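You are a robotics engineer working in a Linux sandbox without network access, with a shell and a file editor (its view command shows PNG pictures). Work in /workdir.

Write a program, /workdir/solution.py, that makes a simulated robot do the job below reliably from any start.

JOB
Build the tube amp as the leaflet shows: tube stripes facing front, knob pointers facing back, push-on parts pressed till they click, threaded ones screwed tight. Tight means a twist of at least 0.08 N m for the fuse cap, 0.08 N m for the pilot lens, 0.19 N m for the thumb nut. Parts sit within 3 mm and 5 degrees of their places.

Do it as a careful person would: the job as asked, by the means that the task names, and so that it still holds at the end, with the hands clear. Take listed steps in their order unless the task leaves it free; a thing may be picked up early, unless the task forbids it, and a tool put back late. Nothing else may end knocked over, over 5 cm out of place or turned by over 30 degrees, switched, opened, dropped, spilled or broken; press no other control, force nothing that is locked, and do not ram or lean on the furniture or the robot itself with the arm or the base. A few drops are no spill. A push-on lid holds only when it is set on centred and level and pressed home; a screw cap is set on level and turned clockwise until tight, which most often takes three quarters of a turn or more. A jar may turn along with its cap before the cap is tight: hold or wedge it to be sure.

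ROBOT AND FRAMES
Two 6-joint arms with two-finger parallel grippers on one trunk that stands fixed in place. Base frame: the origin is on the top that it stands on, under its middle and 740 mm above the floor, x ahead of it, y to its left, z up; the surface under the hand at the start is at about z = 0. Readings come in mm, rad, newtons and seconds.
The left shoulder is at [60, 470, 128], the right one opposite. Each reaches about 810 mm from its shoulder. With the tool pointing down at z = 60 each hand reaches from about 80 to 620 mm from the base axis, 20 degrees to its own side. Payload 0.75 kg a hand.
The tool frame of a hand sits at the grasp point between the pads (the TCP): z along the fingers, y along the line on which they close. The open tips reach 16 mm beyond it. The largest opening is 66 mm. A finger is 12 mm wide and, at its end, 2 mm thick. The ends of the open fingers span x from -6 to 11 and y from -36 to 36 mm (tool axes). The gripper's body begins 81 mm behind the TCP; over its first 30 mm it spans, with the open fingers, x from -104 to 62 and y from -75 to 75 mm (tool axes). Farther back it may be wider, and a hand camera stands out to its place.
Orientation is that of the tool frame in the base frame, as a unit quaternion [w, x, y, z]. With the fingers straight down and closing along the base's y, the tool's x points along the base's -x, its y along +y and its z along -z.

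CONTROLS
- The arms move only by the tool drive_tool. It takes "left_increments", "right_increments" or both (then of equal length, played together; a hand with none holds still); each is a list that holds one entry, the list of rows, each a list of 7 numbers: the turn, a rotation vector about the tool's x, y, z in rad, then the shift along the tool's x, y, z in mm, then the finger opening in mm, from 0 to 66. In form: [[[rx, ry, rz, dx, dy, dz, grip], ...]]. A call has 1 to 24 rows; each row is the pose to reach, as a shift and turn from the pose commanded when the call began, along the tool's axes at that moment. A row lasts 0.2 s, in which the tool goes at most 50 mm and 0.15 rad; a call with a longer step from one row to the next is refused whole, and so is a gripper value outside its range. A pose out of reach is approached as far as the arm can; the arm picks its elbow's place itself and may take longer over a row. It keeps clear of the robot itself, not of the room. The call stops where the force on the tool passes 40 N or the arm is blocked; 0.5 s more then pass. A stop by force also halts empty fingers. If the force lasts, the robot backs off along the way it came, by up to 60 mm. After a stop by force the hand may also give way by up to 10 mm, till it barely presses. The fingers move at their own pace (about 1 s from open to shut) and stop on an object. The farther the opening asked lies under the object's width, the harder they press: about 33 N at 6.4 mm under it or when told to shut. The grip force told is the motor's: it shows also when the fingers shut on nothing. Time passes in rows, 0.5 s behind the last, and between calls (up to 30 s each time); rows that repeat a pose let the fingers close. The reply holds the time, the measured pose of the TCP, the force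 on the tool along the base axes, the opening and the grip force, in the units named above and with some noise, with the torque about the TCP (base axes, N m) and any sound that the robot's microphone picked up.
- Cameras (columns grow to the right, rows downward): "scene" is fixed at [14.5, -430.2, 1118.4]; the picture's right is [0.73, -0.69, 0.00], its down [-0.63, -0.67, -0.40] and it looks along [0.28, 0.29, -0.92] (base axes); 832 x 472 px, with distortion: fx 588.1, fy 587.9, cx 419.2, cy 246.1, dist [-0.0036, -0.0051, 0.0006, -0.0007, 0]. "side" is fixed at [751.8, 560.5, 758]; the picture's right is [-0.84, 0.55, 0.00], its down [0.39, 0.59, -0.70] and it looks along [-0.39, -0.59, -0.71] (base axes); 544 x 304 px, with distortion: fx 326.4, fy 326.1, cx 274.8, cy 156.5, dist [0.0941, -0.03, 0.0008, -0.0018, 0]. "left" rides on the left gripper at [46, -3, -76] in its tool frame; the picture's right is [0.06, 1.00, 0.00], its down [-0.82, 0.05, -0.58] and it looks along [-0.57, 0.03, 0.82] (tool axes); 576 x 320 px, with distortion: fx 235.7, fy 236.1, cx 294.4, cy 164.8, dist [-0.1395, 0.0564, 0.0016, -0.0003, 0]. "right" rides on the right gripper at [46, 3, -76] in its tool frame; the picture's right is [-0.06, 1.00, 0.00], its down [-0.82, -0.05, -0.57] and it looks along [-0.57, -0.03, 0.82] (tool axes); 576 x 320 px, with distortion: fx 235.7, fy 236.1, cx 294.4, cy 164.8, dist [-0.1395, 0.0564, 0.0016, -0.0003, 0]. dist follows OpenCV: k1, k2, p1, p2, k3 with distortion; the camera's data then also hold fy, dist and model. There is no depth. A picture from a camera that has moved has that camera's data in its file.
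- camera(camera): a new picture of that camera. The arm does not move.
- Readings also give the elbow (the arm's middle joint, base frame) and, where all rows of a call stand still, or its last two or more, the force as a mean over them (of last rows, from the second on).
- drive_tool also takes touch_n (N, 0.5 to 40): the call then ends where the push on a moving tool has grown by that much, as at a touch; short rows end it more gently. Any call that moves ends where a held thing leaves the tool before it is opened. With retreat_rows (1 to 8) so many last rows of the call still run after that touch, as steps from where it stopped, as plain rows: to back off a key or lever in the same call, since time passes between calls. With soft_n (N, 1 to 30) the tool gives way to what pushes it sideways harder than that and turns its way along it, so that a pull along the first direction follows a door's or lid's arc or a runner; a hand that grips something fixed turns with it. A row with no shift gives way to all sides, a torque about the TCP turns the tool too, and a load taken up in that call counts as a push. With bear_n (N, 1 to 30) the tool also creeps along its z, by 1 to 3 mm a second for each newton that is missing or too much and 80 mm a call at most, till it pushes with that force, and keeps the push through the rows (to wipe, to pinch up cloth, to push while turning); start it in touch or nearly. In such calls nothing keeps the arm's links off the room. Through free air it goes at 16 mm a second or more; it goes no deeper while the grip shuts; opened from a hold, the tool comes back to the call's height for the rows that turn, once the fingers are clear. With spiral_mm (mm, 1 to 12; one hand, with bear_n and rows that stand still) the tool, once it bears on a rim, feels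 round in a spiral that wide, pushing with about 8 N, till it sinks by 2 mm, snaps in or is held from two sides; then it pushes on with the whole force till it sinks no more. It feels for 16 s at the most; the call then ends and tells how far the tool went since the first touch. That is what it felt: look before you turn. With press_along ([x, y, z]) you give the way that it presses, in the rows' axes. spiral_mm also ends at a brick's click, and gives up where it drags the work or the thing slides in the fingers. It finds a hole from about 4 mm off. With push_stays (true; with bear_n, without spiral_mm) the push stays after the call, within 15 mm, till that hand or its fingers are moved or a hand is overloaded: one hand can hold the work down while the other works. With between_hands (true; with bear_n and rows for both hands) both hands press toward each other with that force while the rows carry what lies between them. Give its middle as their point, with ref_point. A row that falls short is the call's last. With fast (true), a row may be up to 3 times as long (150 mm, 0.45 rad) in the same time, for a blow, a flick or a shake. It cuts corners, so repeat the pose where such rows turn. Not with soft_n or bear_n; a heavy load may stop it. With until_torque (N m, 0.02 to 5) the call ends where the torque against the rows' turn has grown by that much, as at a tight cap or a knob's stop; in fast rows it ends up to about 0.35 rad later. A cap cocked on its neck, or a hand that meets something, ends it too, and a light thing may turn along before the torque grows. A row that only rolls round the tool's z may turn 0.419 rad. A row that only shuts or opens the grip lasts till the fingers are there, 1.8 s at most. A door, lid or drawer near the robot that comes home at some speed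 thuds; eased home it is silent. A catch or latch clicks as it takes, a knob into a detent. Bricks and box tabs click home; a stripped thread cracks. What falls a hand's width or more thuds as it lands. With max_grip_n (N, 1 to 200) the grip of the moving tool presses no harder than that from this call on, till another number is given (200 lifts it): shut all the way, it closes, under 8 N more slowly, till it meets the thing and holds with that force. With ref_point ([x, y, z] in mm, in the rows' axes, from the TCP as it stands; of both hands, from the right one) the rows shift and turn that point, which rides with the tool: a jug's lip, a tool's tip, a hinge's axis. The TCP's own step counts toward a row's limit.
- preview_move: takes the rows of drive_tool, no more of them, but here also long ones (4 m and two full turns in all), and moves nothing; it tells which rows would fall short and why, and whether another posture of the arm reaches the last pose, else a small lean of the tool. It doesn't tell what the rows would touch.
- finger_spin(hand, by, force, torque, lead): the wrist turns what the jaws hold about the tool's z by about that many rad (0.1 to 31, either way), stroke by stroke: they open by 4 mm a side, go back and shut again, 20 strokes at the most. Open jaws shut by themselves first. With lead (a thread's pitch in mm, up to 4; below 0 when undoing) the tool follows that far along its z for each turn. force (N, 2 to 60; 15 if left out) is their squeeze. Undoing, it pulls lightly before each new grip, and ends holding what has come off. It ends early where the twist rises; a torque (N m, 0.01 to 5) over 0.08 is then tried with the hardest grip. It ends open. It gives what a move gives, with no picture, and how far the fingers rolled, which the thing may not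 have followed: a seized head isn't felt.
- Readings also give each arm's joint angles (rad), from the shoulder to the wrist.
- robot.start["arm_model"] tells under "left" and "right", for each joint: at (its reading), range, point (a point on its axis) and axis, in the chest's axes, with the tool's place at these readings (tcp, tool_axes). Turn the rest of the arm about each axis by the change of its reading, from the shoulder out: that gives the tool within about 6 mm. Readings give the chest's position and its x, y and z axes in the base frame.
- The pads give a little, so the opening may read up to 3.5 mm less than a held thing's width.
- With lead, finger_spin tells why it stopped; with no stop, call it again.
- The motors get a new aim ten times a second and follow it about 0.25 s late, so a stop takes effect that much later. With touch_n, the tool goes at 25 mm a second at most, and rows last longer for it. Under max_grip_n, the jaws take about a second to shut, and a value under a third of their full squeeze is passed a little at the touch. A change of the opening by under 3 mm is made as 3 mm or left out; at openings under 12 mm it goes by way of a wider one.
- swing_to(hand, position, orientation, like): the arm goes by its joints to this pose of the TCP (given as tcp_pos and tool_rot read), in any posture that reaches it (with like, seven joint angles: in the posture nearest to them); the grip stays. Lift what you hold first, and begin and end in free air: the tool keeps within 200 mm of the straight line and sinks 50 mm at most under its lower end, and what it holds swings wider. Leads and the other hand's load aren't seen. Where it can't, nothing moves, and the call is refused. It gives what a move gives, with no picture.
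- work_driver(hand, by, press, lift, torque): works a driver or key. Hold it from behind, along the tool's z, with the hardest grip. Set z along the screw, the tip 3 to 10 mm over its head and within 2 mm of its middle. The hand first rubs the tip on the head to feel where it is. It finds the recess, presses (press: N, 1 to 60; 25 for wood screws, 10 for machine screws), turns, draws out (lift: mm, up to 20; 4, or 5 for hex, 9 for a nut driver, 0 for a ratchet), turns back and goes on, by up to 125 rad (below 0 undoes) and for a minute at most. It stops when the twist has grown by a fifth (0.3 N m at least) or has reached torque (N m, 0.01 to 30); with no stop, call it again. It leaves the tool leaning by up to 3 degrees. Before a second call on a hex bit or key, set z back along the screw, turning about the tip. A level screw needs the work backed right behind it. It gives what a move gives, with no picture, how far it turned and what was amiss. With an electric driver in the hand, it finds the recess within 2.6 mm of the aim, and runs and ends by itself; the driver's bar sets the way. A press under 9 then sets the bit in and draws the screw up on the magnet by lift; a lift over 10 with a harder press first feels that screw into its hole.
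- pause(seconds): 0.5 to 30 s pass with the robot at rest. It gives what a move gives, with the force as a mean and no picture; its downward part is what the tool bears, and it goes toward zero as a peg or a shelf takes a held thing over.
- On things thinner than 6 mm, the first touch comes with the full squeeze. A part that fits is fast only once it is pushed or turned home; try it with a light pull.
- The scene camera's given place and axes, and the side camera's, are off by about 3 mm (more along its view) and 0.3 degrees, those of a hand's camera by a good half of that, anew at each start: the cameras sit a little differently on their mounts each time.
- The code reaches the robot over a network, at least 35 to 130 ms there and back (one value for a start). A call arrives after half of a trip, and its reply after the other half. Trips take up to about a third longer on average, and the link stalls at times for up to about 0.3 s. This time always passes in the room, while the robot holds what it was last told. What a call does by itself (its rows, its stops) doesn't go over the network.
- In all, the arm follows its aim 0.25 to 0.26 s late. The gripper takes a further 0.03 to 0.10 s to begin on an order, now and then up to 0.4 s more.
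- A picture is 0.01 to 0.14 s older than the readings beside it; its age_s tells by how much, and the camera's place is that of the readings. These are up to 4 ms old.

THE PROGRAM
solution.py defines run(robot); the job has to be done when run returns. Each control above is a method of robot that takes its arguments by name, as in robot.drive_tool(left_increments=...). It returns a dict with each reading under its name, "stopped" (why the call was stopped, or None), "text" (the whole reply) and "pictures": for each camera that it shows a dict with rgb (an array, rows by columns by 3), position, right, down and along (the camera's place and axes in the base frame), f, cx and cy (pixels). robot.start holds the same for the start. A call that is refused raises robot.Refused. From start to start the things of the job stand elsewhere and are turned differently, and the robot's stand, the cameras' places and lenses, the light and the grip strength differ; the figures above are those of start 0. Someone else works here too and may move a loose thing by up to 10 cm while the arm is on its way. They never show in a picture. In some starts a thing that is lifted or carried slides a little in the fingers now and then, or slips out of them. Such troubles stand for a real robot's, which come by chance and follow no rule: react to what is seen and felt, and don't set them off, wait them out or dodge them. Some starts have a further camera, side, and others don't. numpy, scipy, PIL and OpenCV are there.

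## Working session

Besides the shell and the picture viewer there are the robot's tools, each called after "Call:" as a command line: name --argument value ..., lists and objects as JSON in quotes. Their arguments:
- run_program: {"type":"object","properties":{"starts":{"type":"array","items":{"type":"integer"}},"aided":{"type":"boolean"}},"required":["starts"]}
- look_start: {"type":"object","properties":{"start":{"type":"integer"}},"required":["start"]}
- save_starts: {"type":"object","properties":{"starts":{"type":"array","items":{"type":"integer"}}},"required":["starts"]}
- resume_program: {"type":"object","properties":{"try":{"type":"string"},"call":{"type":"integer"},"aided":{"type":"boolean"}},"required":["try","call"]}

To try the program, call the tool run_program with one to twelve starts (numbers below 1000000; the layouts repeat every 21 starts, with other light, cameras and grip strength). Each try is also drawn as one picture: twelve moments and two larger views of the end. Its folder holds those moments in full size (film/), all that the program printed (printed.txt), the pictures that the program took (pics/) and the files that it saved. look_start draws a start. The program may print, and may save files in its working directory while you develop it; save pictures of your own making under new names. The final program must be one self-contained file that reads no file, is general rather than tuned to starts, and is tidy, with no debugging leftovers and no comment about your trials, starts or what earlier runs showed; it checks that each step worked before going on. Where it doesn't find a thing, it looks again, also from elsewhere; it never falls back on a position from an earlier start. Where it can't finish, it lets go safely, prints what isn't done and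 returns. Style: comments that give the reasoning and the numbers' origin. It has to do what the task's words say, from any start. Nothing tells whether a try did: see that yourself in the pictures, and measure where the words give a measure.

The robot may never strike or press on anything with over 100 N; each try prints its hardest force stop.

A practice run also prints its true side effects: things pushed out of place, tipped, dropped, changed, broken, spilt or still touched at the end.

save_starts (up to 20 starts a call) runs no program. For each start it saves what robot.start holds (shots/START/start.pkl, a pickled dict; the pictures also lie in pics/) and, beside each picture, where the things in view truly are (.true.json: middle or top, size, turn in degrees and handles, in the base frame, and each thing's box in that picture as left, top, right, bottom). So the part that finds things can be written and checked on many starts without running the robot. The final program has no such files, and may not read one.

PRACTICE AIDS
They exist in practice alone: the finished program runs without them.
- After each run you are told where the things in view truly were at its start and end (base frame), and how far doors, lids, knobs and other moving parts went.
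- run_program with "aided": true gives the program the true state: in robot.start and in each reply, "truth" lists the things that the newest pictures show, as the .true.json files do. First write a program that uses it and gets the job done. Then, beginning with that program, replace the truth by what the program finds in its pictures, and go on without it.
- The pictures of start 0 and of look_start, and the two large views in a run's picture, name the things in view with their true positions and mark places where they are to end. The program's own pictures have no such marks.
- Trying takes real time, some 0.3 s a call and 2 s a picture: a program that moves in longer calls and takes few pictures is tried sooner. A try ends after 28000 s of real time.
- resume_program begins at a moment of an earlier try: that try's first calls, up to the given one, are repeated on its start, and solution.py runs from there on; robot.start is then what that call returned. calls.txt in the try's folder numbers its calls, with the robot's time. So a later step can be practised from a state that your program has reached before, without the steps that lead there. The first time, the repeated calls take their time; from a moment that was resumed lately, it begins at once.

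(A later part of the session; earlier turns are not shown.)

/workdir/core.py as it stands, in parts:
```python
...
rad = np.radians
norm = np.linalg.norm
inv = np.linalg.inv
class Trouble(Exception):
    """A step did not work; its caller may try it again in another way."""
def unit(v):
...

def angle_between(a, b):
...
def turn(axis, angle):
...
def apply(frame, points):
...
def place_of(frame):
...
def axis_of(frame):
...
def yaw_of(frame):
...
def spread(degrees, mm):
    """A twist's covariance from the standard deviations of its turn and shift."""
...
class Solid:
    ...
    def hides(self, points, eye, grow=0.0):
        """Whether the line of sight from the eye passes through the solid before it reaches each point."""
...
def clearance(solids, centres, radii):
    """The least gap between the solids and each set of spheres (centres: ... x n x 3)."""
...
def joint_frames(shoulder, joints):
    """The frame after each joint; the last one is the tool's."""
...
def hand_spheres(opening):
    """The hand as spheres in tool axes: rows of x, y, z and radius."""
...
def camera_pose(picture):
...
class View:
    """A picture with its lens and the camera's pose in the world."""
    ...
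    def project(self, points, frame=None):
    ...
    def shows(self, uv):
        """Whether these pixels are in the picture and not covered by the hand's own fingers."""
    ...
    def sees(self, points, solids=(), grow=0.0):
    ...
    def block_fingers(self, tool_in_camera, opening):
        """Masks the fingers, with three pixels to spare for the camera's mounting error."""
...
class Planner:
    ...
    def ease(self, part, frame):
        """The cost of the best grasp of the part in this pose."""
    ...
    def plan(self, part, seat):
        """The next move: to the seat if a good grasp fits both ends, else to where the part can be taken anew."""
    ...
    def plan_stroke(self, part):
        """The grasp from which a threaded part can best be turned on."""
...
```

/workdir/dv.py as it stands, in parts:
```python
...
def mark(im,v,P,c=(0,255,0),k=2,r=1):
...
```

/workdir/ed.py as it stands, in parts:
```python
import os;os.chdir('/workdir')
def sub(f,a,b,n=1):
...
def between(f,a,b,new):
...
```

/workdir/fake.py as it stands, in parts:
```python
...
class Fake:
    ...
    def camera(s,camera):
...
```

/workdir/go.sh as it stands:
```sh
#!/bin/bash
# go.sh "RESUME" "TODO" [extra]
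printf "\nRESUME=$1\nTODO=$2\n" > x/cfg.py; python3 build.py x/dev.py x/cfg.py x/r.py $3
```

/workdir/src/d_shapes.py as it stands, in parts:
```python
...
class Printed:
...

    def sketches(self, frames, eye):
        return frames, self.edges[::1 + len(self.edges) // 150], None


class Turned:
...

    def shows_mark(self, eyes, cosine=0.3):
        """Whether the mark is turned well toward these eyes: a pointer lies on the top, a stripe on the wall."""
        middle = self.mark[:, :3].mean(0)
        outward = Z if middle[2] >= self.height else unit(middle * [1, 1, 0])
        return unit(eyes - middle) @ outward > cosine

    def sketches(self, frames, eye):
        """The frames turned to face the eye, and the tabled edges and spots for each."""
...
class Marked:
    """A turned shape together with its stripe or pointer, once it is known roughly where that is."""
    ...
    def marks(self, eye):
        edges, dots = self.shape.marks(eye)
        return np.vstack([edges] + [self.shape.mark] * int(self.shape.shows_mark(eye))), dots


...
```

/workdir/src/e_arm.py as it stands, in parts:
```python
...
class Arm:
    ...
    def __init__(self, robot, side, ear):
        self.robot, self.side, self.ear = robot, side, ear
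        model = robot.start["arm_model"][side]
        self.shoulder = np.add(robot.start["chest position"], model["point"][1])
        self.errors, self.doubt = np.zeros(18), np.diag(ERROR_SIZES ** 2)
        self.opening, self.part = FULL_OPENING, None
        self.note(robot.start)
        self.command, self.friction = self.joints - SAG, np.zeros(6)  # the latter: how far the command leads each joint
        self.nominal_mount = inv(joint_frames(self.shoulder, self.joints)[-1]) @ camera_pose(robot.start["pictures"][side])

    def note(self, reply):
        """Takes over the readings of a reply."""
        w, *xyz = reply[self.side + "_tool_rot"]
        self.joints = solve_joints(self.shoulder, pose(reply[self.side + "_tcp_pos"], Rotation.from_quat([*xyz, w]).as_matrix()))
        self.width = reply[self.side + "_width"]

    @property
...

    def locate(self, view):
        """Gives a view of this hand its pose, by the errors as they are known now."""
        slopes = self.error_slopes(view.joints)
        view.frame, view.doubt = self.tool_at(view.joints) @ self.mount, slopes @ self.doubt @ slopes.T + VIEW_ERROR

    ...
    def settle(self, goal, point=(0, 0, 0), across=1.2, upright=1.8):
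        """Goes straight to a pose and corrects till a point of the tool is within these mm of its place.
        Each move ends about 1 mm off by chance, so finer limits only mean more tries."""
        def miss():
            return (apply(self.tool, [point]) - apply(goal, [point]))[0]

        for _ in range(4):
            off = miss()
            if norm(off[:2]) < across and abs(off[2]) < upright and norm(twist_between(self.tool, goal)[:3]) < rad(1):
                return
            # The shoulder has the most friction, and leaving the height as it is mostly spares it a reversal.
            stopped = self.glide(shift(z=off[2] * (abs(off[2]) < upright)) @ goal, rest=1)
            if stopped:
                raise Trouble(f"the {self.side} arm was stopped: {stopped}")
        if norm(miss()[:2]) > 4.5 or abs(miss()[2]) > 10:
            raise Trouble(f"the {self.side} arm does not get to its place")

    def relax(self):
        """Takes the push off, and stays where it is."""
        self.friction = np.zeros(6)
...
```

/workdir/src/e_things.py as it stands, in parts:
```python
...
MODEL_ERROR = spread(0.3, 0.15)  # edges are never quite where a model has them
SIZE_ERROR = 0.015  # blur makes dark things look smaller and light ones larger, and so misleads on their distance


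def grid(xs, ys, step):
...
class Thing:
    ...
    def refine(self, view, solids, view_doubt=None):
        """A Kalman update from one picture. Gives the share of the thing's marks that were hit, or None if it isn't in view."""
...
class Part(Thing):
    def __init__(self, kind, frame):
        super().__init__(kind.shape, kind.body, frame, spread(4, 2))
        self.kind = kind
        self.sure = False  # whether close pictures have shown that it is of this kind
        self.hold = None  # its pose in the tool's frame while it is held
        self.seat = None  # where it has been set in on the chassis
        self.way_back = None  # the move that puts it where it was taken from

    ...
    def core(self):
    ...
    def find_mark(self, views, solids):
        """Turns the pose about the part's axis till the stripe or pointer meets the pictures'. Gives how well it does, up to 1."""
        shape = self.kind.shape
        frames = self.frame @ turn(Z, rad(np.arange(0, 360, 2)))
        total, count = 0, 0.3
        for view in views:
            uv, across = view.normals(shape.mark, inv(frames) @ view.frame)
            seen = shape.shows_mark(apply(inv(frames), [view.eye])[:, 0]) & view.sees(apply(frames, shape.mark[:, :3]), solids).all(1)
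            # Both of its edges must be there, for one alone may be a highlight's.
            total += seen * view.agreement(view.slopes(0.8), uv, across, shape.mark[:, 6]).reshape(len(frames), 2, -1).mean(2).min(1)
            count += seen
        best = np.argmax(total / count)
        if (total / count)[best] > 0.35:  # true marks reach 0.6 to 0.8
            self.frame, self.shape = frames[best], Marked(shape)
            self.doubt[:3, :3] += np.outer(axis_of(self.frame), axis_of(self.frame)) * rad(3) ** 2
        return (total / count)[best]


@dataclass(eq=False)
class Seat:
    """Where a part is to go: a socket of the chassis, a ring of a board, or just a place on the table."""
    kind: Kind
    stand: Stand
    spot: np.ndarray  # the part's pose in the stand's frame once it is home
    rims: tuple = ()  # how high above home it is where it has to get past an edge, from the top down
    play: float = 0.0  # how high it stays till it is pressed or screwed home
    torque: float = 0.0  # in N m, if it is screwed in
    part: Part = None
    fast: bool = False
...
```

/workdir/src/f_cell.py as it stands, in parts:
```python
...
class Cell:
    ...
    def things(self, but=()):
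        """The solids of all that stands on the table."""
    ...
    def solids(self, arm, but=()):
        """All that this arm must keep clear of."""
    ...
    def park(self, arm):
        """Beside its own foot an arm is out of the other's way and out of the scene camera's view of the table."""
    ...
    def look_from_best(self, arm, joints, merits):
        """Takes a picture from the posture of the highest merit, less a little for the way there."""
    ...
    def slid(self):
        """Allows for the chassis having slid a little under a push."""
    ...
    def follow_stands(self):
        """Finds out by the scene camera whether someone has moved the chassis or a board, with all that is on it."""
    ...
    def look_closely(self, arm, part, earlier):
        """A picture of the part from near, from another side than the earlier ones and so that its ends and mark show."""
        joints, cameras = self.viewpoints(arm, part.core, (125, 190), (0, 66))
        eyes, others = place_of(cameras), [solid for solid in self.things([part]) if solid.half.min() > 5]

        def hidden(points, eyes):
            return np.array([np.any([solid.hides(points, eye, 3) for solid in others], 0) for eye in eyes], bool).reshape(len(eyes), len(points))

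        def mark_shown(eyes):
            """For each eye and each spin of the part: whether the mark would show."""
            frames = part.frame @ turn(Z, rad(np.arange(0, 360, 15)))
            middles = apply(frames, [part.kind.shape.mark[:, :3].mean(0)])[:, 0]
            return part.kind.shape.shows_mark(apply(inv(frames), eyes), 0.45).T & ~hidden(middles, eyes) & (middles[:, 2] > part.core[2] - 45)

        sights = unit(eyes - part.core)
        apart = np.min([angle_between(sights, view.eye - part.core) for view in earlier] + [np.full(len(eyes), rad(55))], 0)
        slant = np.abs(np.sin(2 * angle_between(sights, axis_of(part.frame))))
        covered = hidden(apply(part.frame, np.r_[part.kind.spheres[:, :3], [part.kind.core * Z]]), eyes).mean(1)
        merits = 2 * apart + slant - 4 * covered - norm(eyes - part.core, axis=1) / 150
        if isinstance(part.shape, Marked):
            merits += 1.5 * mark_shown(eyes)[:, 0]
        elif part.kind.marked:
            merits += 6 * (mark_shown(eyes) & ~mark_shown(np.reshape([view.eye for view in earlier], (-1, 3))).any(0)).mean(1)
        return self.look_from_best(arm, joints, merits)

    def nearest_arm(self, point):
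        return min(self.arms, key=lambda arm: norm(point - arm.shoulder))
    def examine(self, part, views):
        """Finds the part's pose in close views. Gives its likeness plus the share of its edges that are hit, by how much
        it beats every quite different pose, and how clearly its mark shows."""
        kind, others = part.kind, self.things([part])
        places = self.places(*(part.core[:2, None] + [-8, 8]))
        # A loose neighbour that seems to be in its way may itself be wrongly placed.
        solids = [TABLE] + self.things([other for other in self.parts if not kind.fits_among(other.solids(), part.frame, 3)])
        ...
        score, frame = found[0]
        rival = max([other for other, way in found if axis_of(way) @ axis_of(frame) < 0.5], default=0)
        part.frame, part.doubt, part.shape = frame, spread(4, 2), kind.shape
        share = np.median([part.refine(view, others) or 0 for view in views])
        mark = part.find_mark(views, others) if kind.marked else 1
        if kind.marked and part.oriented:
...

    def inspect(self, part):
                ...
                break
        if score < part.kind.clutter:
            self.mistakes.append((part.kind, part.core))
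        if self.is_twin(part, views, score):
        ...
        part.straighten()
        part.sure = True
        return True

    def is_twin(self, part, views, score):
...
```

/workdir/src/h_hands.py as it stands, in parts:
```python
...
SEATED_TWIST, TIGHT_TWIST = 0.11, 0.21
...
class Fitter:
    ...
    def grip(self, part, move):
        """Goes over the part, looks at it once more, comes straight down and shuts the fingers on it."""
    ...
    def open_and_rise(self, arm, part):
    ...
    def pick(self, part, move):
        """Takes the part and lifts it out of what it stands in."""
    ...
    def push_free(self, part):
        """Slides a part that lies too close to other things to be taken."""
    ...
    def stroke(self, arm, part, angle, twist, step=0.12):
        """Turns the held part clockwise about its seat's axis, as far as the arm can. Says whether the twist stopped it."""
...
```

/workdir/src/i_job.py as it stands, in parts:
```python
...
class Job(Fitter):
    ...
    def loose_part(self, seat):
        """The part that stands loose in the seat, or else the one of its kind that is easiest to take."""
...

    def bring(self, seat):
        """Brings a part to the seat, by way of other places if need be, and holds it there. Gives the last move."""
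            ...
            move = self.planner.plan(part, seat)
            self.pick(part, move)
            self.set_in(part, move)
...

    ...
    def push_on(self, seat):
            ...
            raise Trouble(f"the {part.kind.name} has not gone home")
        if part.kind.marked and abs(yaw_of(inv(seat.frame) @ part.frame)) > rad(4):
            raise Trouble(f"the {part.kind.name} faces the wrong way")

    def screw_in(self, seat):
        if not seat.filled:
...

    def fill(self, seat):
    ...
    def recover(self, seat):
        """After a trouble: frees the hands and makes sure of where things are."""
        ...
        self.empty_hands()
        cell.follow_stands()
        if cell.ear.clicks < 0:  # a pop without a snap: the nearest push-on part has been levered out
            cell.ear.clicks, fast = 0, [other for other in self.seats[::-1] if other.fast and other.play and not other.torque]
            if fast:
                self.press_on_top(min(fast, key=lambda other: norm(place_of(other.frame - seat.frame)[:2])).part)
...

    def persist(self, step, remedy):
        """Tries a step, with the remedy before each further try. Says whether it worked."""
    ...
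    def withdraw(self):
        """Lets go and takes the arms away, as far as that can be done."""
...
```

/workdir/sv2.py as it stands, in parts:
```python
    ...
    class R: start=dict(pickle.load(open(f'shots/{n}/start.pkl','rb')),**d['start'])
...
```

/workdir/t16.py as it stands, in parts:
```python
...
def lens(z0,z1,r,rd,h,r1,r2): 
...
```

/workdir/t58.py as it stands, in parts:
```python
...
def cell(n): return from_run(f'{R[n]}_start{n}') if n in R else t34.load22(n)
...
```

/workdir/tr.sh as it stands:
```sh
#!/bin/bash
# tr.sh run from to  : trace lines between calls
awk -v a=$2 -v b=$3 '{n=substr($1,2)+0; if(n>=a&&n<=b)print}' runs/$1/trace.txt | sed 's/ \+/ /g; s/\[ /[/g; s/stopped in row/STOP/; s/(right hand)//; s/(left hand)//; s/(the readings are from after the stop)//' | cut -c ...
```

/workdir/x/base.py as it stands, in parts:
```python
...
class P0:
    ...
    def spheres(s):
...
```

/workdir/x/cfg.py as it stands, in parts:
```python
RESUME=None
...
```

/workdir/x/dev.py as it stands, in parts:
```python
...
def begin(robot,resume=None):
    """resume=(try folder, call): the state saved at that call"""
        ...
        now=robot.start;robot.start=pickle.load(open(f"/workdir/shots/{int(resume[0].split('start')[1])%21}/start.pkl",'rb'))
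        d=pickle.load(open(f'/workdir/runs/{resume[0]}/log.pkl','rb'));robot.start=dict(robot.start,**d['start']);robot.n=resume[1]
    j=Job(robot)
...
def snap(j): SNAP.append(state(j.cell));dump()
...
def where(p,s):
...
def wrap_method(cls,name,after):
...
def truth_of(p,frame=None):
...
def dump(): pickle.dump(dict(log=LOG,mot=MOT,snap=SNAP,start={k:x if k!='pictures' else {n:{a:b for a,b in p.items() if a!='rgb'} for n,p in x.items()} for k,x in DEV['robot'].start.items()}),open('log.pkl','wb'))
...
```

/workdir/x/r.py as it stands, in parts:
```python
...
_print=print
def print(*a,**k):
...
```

```bash
cd /workdir && cat > /tmp/e.py <<'EOF'
import sys;sys.path.insert(0,'/workdir')
from ed import *
# --- arm
sub('src/e_arm.py','''        self.nominal_mount = inv(joint_frames(self.shoulder, self.joints)[-1]) @ camera_pose(robot.start["pictures"][side])
''','''        self.lens = View(robot.start["pictures"][side], side)
        self.nominal_mount = inv(joint_frames(self.shoulder, self.joints)[-1]) @ self.lens.frame
''')
sub('src/e_arm.py','''        self.width = reply[self.side + "_width"]
''','''        self.width, self.bearing = reply[self.side + "_width"], reply[self.side + "_ft_force"][2]
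''')
sub('src/e_arm.py','''    def locate(self, view):''','''    def would_show(self, cameras, points):
        """For each of these poses of its camera: which points would be in the picture and clear of the fingers."""
        self.lens.block_fingers(inv(self.mount), self.opening)
        return self.lens.shows(self.lens.project(points, cameras))

    def locate(self, view):''')
sub('src/e_arm.py','''            off = miss()
            if norm''','''            off, bearing = miss(), self.bearing
            if norm''')
sub('src/e_arm.py','''                raise Trouble(f"the {self.side} arm was stopped: {stopped}")
        if norm(miss()''','''                raise Trouble(f"the {self.side} arm was stopped: {stopped}")
            # Friction alone reads up to about 11 N. Against something solid each correction adds some 8 N.
            if miss()[2] > upright and self.bearing > max(bearing + 5, 15):
                self.relax()
                raise Trouble(f"the {self.side} hand has come down on something")
        if norm(miss()''')
# --- things
sub('src/e_things.py','''        self.sure = False  # whether close pictures have shown that it is of this kind
''','''        self.sure = False  # whether close pictures have shown that it is of this kind ...
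        self.checked = False  # ... and, since the last trouble, where it is
''')
sub('src/e_things.py','''        if (total / count)[best] > 0.35:  # true marks reach 0.6 to 0.8
''','''        if (total / count)[best] > FAINT_MARK:
''')
sub('src/e_things.py','''so misleads on their distance
''','''so misleads on their distance
FAINT_MARK, CLEAR_MARK = 0.35, 0.6  # seen from in front a mark scores 0.65 to 0.8; seen from the side it scores less and misleads
''')
# --- cell
between('src/f_cell.py','''        def hidden(points, eyes):''','''        return self.look_from_best(arm, joints, merits)

    def nearest_arm''','''        def shown(points, cameras):
            hidden = [np.any([solid.hides(points, eye, 3) for solid in others], 0) for eye in place_of(cameras)]
            return arm.would_show(cameras, points) & ~np.array(hidden, bool).reshape(len(cameras), len(points))

        def mark_shown(cameras):
            """For each camera and each spin of the part: how squarely the mark would show, from 0 to 1."""
            frames = part.frame @ turn(Z, rad(np.arange(0, 360, 15)))
            middles = apply(frames, [part.kind.shape.mark[:, :3].mean(0)])[:, 0]
            square = np.clip(3 * part.kind.shape.facing_mark(apply(inv(frames), place_of(cameras))).T - 1.1, 0, 1)
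            return square * shown(middles, cameras) * (middles[:, 2] > part.core[2] - 45)

        sights = unit(eyes - part.core)
        apart = np.min([angle_between(sights, view.eye - part.core) for view in earlier] + [np.full(len(eyes), rad(55))], 0)
        slant = np.abs(np.sin(2 * angle_between(sights, axis_of(part.frame))))
        whole = shown(apply(part.frame, np.r_[part.kind.spheres[:, :3], [part.kind.core * Z]]), cameras).mean(1)
        merits = 2 * apart + slant + 4 * whole - norm(eyes - part.core, axis=1) / 150
        if isinstance(part.shape, Marked):
            merits += 3 * mark_shown(cameras)[:, 0]
        elif part.kind.marked:
            searched = mark_shown(np.reshape([view.frame for view in earlier], (-1, 4, 4))).max(0, initial=0)
            merits += 10 * np.maximum(mark_shown(cameras) - searched, 0).mean(1)
''')
EOF
cat ed.py
```

```text
import os;os.chdir('/workdir')
def sub(f,a,b,n=1):
    s=open(f).read();assert s.count(a)>=1,(f,a);open(f,'w').write(s.replace(a,b) if n==0 else s.replace(a,b,n))
def between(f,a,b,new):
    s=open(f).read();i=s.index(a);j=s.index(b,i) if b else len(s);open(f,'w').write(s[:i]+new+s[j:])
```

```bash
cd /workdir && cat >> /tmp/e.py <<'EOF'
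between('src/d_shapes.py','''    def shows_mark(self, eyes''','''    def sketches(self, frames, eye):
        """The frames turned''','''    def facing_mark(self, eyes):
        """The cosine of the angle at which these eyes see the mark: a pointer lies on the top, a stripe on the wall."""
        middle = self.mark[:, :3].mean(0)
        return unit(eyes - middle) @ (Z if middle[2] >= self.height else unit(middle * [1, 1, 0]))

''')
sub('src/d_shapes.py','int(self.shape.shows_mark(eye))','int(self.shape.facing_mark(eye) > 0.3)')
sub('src/e_things.py','''seen = shape.shows_mark(apply(inv(frames), [view.eye])[:, 0]) & view.sees(apply(frames, shape.mark[:, :3]), solids).all(1)
''','''seen = shape.facing_mark(apply(inv(frames), [view.eye])[:, 0]) > 0.3
            seen &= view.sees(apply(frames, shape.mark[:, :3]), solids).all(1)
''')
between('src/f_cell.py','''        part.frame, part.doubt, part.shape = frame, spread(4, 2), kind.shape
''','''        if score < part.kind.clutter:
            self.mistakes''','''        part.frame, part.doubt = frame, spread(4, 2)
        share, mark = part.match(views, others)
        return score + share, score - rival, mark

    def inspect(self, part):
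        """Takes close pictures till the part's pose is beyond doubt. Says whether it is there, and else drops it from the list."""
        arm = self.nearest_arm(part.core)
        self.park(self.other(arm))
        views = [self.look_closely(arm, part, [])]
        while len(views) < (7 if part.kind.marked else 5):
            views.append(self.look_closely(arm, part, views))
            score, lead, mark = self.examine(part, views)
            clear = lead > 0.05 and mark > CLEAR_MARK + 0.05 or len(views) > 3 and mark > CLEAR_MARK
            if clear and score > part.kind.clutter + 0.15 or len(views) > 2 and score < 0.8:
                break
        if mark < CLEAR_MARK:
            part.shape = part.kind.shape
''')
sub('src/f_cell.py','''        part.sure = True
        return True
''','''        part.sure = part.checked = True
        return True

    def read_mark(self, part):
        """Takes close pictures of a seated part till its mark shows. Gives how far that is turned from its place, or None."""
        arm, frame, views = self.nearest_arm(part.core), part.frame, []
        self.park(self.other(arm))
        while len(views) < 4:
            views.append(self.look_closely(arm, part, views))
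            part.frame, part.doubt = part.seat.frame, spread(0.7, 0.7)
            if part.match(views, self.things([part]))[1] > CLEAR_MARK and len(views) > 1:
                return yaw_of(inv(part.seat.frame) @ part.frame)
            if not part.oriented and len(views) == 1:
                part.frame, part.shape = frame, Marked(part.kind.shape)
        part.frame, part.shape = frame, Marked(part.kind.shape)
        return None
''')
sub('src/e_things.py','''        return (total / count)[best]

''','''        return (total / count)[best]

    def match(self, views, solids):
        """Fits the part and its mark to close views. Gives the share of its edges that are hit, and how clearly the mark shows."""
        self.shape = self.kind.shape
        share = np.median([self.refine(view, solids) or 0 for view in views])
        mark = self.find_mark(views, solids) if self.kind.marked else 1
        if isinstance(self.shape, Marked):
            for view in views:
                self.refine(view, solids)
        return share, mark

''')
# --- job
between('src/i_job.py','''    def bring(self, seat):''','''            self.pick(part, move)''','''    def confirm(self, part):
        if not self.cell.inspect(part):
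            raise Trouble(f"a {part.kind.name} is not where it seemed to be")

    def plan_with_care(self, part, seat):
        """Plans a move, and anew as long as the hand would come near other parts that haven't been looked at closely."""
        hand = hand_spheres(part.kind.opening)
        while True:
            move = self.planner.plan(part, seat)
            centres = apply(part.frame @ move.grasp, hand[:, :3])
            near = [other for other in self.cell.parts
                    if not other.checked and not other.seat and clearance(other.solids(), centres, hand[:, 3]) < 15]
            if not near:
                return move
            for other in near:
                self.confirm(other)

    def bring(self, seat):
        """Brings a part to the seat, by way of other places if need be, and holds it there. Gives the last move."""
        part = self.loose_part(seat)
        for _ in range(6):
            self.confirm(part)
            if self.planner.ease(part, part.frame) > 5.5:  # no grasp at all, or only such as have failed
                self.push_free(part)
                continue
            move = self.plan_with_care(part, seat)
''')
between('src/i_job.py','''        if part.kind.marked and abs(yaw_of''','''    def screw_in''','''        if part.kind.marked:
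            self.set_mark(part)

    def set_mark(self, part):
        """Checks a seated part's stripe or pointer, and twists the part if that is off by nearly the 5 degrees allowed."""
        for _ in range(4):
            off = self.cell.read_mark(part)
            if off is None or abs(off) < rad(3.5):
                return
            move = self.planner.plan_stroke(part)
            self.grip(part, move)
            self.stroke(move.arm, part, off, TIGHT_TWIST, 0.04)
            self.open_and_rise(move.arm, part)
            self.cell.slid()
        raise Trouble(f"the {part.kind.name} faces the wrong way")

''')
sub('src/i_job.py','''        cell.follow_stands()
''','''        cell.follow_stands()
        for part in cell.parts:
            part.checked = False
''')
# --- dev
sub('x/dev.py','''robot.start=dict(robot.start,**d['start']);''','''pics={k:dict(p,rgb=robot.start['pictures'][k]['rgb']) for k,p in d['start']['pictures'].items() if k!='side'};robot.start=dict(robot.start,**d['start']);robot.start['pictures']=pics;''')
open('x/dev.py','a').write('''wrap_method(Cell,'read_mark',lambda c,r,p:f"{r if r is None else round(np.degrees(r),1)} {where(p,p.seat)} {truth_of(p)}")
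wrap_method(Part,'match',lambda p,r,v,s:f"v{len(v)} {r[0]:.2f} {r[1]:.2f}"+(' '+where(p,p.seat) if p.seat else ''))
''')
EOF
python3 /tmp/e.py && cat > x/t130.py <<'EOF'
def run(robot):
    j=begin(robot,RESUME);c=j.cell;s=j.seats[14];p=s.part
    def true():
        DEV['robot'].camera(camera='scene');return [(t['centre'],t['yaw']) for t in DEV['robot'].truth if t['name'] in('power tube','amp chassis')]
    try:
        print('before',true())
        try: j.set_mark(p)
        except Trouble as e: print('T',e)
        print('after twist',true());snap(j)
        s.fast=False;p.seat=None;c.ear.clicks=1
        j.persist(lambda:j.fill(s),lambda:j.recover(s))
        print('after pull',true(),c.ear.clicks)
    except Exception as e: _print('CRASH',repr(e),[(f.name,f.lineno) for f in traceback.extract_tb(e.__traceback__)][-4:])
    j.withdraw();dump()
EOF
./go.sh None None && cat fake.py | head -60
```

```text
2408 lines
# kinematic dry run of the whole job on surveyed layouts: catches crashes, reach and route failures
import sys,time,pickle,traceback,core
from core import *
import sv2
class Fake:
    class Refused(Exception): pass
    def __init__(s,n,c):
        s.start=pickle.load(open(f'shots/{n}/start.pkl','rb'));s.n=0;s.pics=0;s.rows=0;s.r=dict(s.start);s.cmd={};s.strokes=0
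    def sync(s,a):
        q=s.cmd[a.side]+SAG;q=q-np.clip(q-s.q[a.side],-FRICTION,FRICTION);s.q[a.side]=q;T=joint_frames(a.shoulder,q)[-1]
        s.r[a.side+'_tcp_pos']=place_of(T);x=Rotation.from_matrix(T[:3,:3]).as_quat();s.r[a.side+'_tool_rot']=[x[3],*x[:3]]
    def drive_tool(s,**k):
        s.n+=1;h='left' if 'left_increments' in k else 'right';a=s.job.cell.arms[h=='right'];R=np.array(k[h+'_increments'][0]);s.rows+=len(R);assert 1<=len(R)<=24
        P=np.concatenate([[np.eye(4)],pose(R[:,3:6],rotation(R[:,:3]))]);d=twist_between(P[:-1],P[1:]);assert norm(d[:,:3],axis=1).max()<=.15 and norm(d[:,3:],axis=1).max()<=50
        s.cmd[h]=solve_joints(a.shoulder,joint_frames(a.shoulder,s.cmd[h])[-1]@P[-1]);assert np.isfinite(s.cmd[h]).all()
        fr=[f.name for f in traceback.extract_stack()];s.r['stopped']=None;s.r['text']=''
        if 'stroke' in fr and 'until_torque' in k:
            s.strokes+=1
            if s.strokes>4: s.r["stopped"]="torque";s.cmd[h]=s.q[h]
        if 'press_on_top' in fr and 'press' in fr: s.r['text']='heard: snap'
        elif 'press' in fr: pass
        elif not(k.get('until_torque') and s.r['stopped']): s.sync(a)
        s.r[h+'_width']=R[-1,6] if R[-1,6]>0 else s.kind.width-1
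        return dict(s.r)
    def pause(s,seconds): return dict(s.r)
    def camera(s,camera):
        s.pics+=1;p=dict(s.start['pictures'][camera])
        if camera!='scene':
            a=s.job.cell.arms[camera=='right'];T=joint_frames(a.shoulder,s.q[camera])[-1]@a.nominal_mount;p.update(position=place_of(T),right=T[:3,0],down=T[:3,1],along=T[:3,2])
        return dict(pictures={camera:p},text="")
def fake(n):
    c,_,c.parts=sv2.load(f'035_start{n}');n%=21;[setattr(p,'seat',None) or setattr(p,'shape',p.kind.shape) for p in c.parts];r=Fake(n,c);j=Job(r);r.job=j;e=j.cell;e.unseen=[];e.parts=c.parts
    for a,b in zip(e.arms,c.arms): a.errors=b.errors;a.doubt=a.doubt*1e-4
    for a,b in zip((e.chassis,*e.boards,e.leaflet),(c.chassis,*c.boards,c.leaflet)): a.frame=b.frame;a.doubt=spread(.1,.3)
    r.cmd={a.side:a.command for a in e.arms};r.q={a.side:a.joints for a in e.arms};return j,r
core.fit=lambda view,shape,prior,cov,solids=():Fit(prior,np.eye(6),100,.9)
core.seek=lambda kind,views,places,weights,solids,sockets,guesses,random:[(.7,g) for g in guesses]
def fm(p,views,solids):
    if not p.__dict__.get('spun'): p.spun=True;p.frame=p.frame@turn(Z,np.random.uniform(0,7))
    p.shape=Marked(p.kind.shape);return .7
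Part.find_mark=fm
if __name__=='__main__':
  for n in map(int,sys.argv[1:]):
    j,r=fake(n);t=time.process_time();out=[]
    for i,s in enumerate(j.seats):
        r.kind=s.kind;r.strokes=0;j.cell.ear.clicks=0
        try: j.fill(s)
        except Trouble as e:
            out.append(f'{i}:{e} [{">".join(f.name for f in traceback.extract_tb(e.__traceback__)[2:])}]')
            for a in j.cell.arms:
                if a.part: p=a.part;a.part=p.hold=None;p.frame=s.frame;p.seat=s
    print(n,f'{time.process_time()-t:.0f}s calls {r.n} rows {r.rows} pics {r.pics}',*out,sep='\n   ',flush=True)
```

```bash
cd /workdir && cat > /tmp/e.py <<'EOF'
import sys;sys.path.insert(0,'/workdir')
from ed import *
between('src/f_cell.py','''        arm, frame, views = self.nearest_arm(part.core), part.frame, []''','''    def is_twin''','''        arm, views = self.nearest_arm(part.core), []
        self.park(self.other(arm))
        while len(views) < 4:
            views.append(self.look_closely(arm, part, views))
            expected, part.frame, part.doubt = part.frame, part.seat.frame, spread(0.7, 0.7)
            if part.match(views, self.things([part]))[1] > CLEAR_MARK and len(views) > 1:
                return yaw_of(inv(part.seat.frame) @ part.frame)
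            if not part.oriented:
                part.frame, part.shape = expected, Marked(part.kind.shape)
        return None

''')
EOF
python3 /tmp/e.py && ./go.sh None None && time python3 fake.py 119 && ./go.sh "('036_start130',904)" None x/t130.py
```

```text
2407 lines
Traceback (most recent call last):
  File "/workdir/fake.py", line 44, in <module>
    j,r=fake(n);t=time.process_time();out=[]
        ~~~~^^^
  File "/workdir/fake.py", line 32, in fake
    c,_,c.parts=sv2.load(f'035_start{n}');n%=21;[setattr(p,'seat',None) or setattr(p,'shape',p.kind.shape) for p in c.parts];r=Fake(n,c);j=Job(r);r.job=j;e=j.cell;e.unseen=[];e.parts=c.parts
                ~~~~~~~~^^^^^^^^^^^^^^^^^
  File "/workdir/sv2.py", line 6, in load
    c=Cell(R);st=d['snap'][0]
  File "/workdir/core.py", line 1233, in __init__
    self.arms = [Arm(robot, side, self.ear) for side in ("left", "right")]
                 ~~~^^^^^^^^^^^^^^^^^^^^^^^
  File "/workdir/core.py", line 742, in __init__
    self.lens = View(robot.start["pictures"][side], side)
                ~~~~^^^^^^^^^^^^^^^^^^^^^^^^^^^^^^^^^^^^^
  File "/workdir/core.py", line 310, in __init__
    rgb = np.asarray(picture["rgb"], np.float32)
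                     ~~~~~~~^^^^^^^
KeyError: 'rgb'

real	0m0.608s
user	0m0.669s
sys	0m0.084s
```

```bash
cd /workdir && cat sv2.py; grep -ln "d\['start'\]" *.py
```

```text
# survey data of a full run: load(run) -> cell (no parts), views, found parts
from lv import *
def load(run):
    d=pickle.load(open(f'runs/{run}/log.pkl','rb'));n=int(run.split('start')[1])%21
    class R: start=dict(pickle.load(open(f'shots/{n}/start.pkl','rb')),**d['start'])
    c=Cell(R);st=d['snap'][0]
    for a,x in zip(c.arms,st['arms']): a.errors,a.doubt=x['errors'],x['doubt'];a.joints=a.joints_for(shift(200,np.sign(a.shoulder[1])*560,300)@HAND_DOWN)
    for s,(f,x) in zip((c.chassis,*c.boards,c.leaflet),st['stands']): s.frame,s.doubt=f,x
    V=[]
    for k,l in looks(run).items():
        if k<=st['call']: v=view_of(l);v.joints=l['joints'];v.call=k;c.arms[l['side']=='right'].locate(v);V.append(v)
    c.unseen=[];return c,V,parts_of(st)
def ortho(c,V,xs,ys,z=10,k=2):
    g=np.stack(np.meshgrid(np.arange(xs[0],xs[1],1/k),np.arange(ys[1],ys[0],-1/k),[z]),-1)[:,:,0];best=np.full(g.shape[:2],1e9);im=np.zeros(g.shape,np.uint8)
    for v in V:
        uv=v.project(g);ok=v.shows(uv)&(((g-v.eye)@v.frame[:3,2])>0);d=norm(g-v.eye,axis=-1)+1.5*norm((g-v.eye)[...,:2],axis=-1);m=ok&(d<best);best[m]=d[m]
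        im[m]=cv2.remap(v.rgb,uv[...,0].astype(np.float32),uv[...,1].astype(np.float32),cv2.INTER_CUBIC)[m]
    return im
if __name__=='__main__':
    ims=[]
    for r in sys.argv[1:]:
        c,V,P=load(r);im=ortho(c,V,(60,620),(-600,-180),k=1.1);ims.append(im);print(r,[(p.kind.name,p.core.round()) for p in P if p.kind.name in('fuse cap','pilot lens','thumb nut')])
    sheet(ims,2,'v/a.png',1,sys.argv[1:])
solution.py
sv.py
sv2.py
t34.py
t40.py
t69.py
t77.py
```

```bash
cd /workdir && python3 - <<'EOF'
from ed import *
sub('sv2.py','''    c=Cell(R);''','''    R.start['pictures']={k:dict(p,rgb=np.zeros((320,576,3),np.uint8)) for k,p in R.start['pictures'].items()}
    c=Cell(R);''')
EOF
./go.sh None None && time python3 fake.py 119 && ./go.sh "('036_start130',904)" None x/t130.py
```

```text
2407 lines
119
   65s calls 702 rows 5682 pics 175
2422 lines
real	1m6.542s
user	1m6.462s
sys	0m0.136s
```

Call:
resume_program --try "036_start130" --call 904 --aided true

```text
start 130: the program ran to its end; ended at 2230 s after 109 calls; force stops 0; side effects: none; picture: runs/037_start130/film.png
truly, at the start (base frame, mm): amp chassis middle [304.0, -70.0, 90.0], turned -85.0 degrees; tube guard middle [343.0, -455.0, 24.0], turned 1.0 degrees; small tube middle [233.0, 313.0, 38.0], turned -92.0 degrees; tube shield middle [361.0, 307.0, 39.0], turned -92.0 degrees; small tube middle [231.0, 251.0, 38.0], turned -92.0 degrees; tube shield middle [376.0, 247.0, 23.0], turned 32.0 degrees; small tube middle [228.0, 189.0, 38.0], turned -92.0 degrees; tube shield middle [356.0, 183.0, 39.0], turned -92.0 degrees; power tube middle [295.0, 248.0, 56.0], turned -67.0 degrees; power tube middle [292.0, 186.0, 56.0], turned -127.0 degrees; rectifier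 tube middle [306.0, 463.0, 15.0], turned 103.0 degrees; filter capacitor middle [415.0, 327.0, 22.0], turned 141.0 degrees; filter capacitor middle [421.0, 212.0, 46.0], turned -92.0 degrees; amp knob middle [246.0, -329.0, 17.0], turned -139.0 degrees; amp knob middle [306.0, -327.0, 17.0], turned -59.0 degrees; amp knob middle [366.0, -326.0, 17.0], turned -19.0 degrees
truly, at the end (base frame, mm): amp chassis middle [304.0, -70.0, 90.0], turned -85.0 degrees; tube guard middle [343.0, -456.0, 24.0], turned 1.0 degrees; small tube middle [234.0, 28.0, 86.0], turned -28.0 degrees; tube shield middle [234.0, 28.0, 87.0], turned -66.0 degrees; small tube middle [239.0, -18.0, 86.0], turned -58.0 degrees; tube shield middle [243.0, -63.0, 87.0], turned 146.0 degrees; small tube middle [243.0, -63.0, 86.0], turned 119.0 degrees; tube shield middle [239.0, -18.0, 87.0], turned 102.0 degrees; power tube middle [304.0, -70.0, 103.0], turned -84.0 degrees; power tube middle [299.0, -12.0, 103.0], turned -84.0 degrees; rectifier tube middle [306.0, 463.0, 15.0], turned 103.0 degrees; filter capacitor middle [380.0, -92.0, 94.0], turned 78.0 degrees; filter capacitor middle [375.0, -34.0, 94.0], turned -102.0 degrees; amp knob middle [243.0, -188.0, 68.0], turned -86.0 degrees; amp knob middle [236.0, -110.0, 68.0], turned -86.0 degrees; amp knob middle [239.0, -149.0, 68.0], turned -84.0 degrees
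[906] before [([304.0, -70.0, 90.0], -85.0), ([304.0, -70.0, 103.0], -99.0), ([299.0, -12.0, 103.0], -84.0)]
[975] T the power tube faces the wrong way
[976] after twist [([304.0, -70.0, 90.0], -85.0), ([304.0, -70.0, 103.0], -99.0), ([299.0, -12.0, 103.0], -84.0)]
[1011] after pull [([304.0, -70.0, 90.0], -85.0), ([304.0, -70.0, 103.0], -84.0), ([299.0, -12.0, 103.0], -84.0)] 1
```

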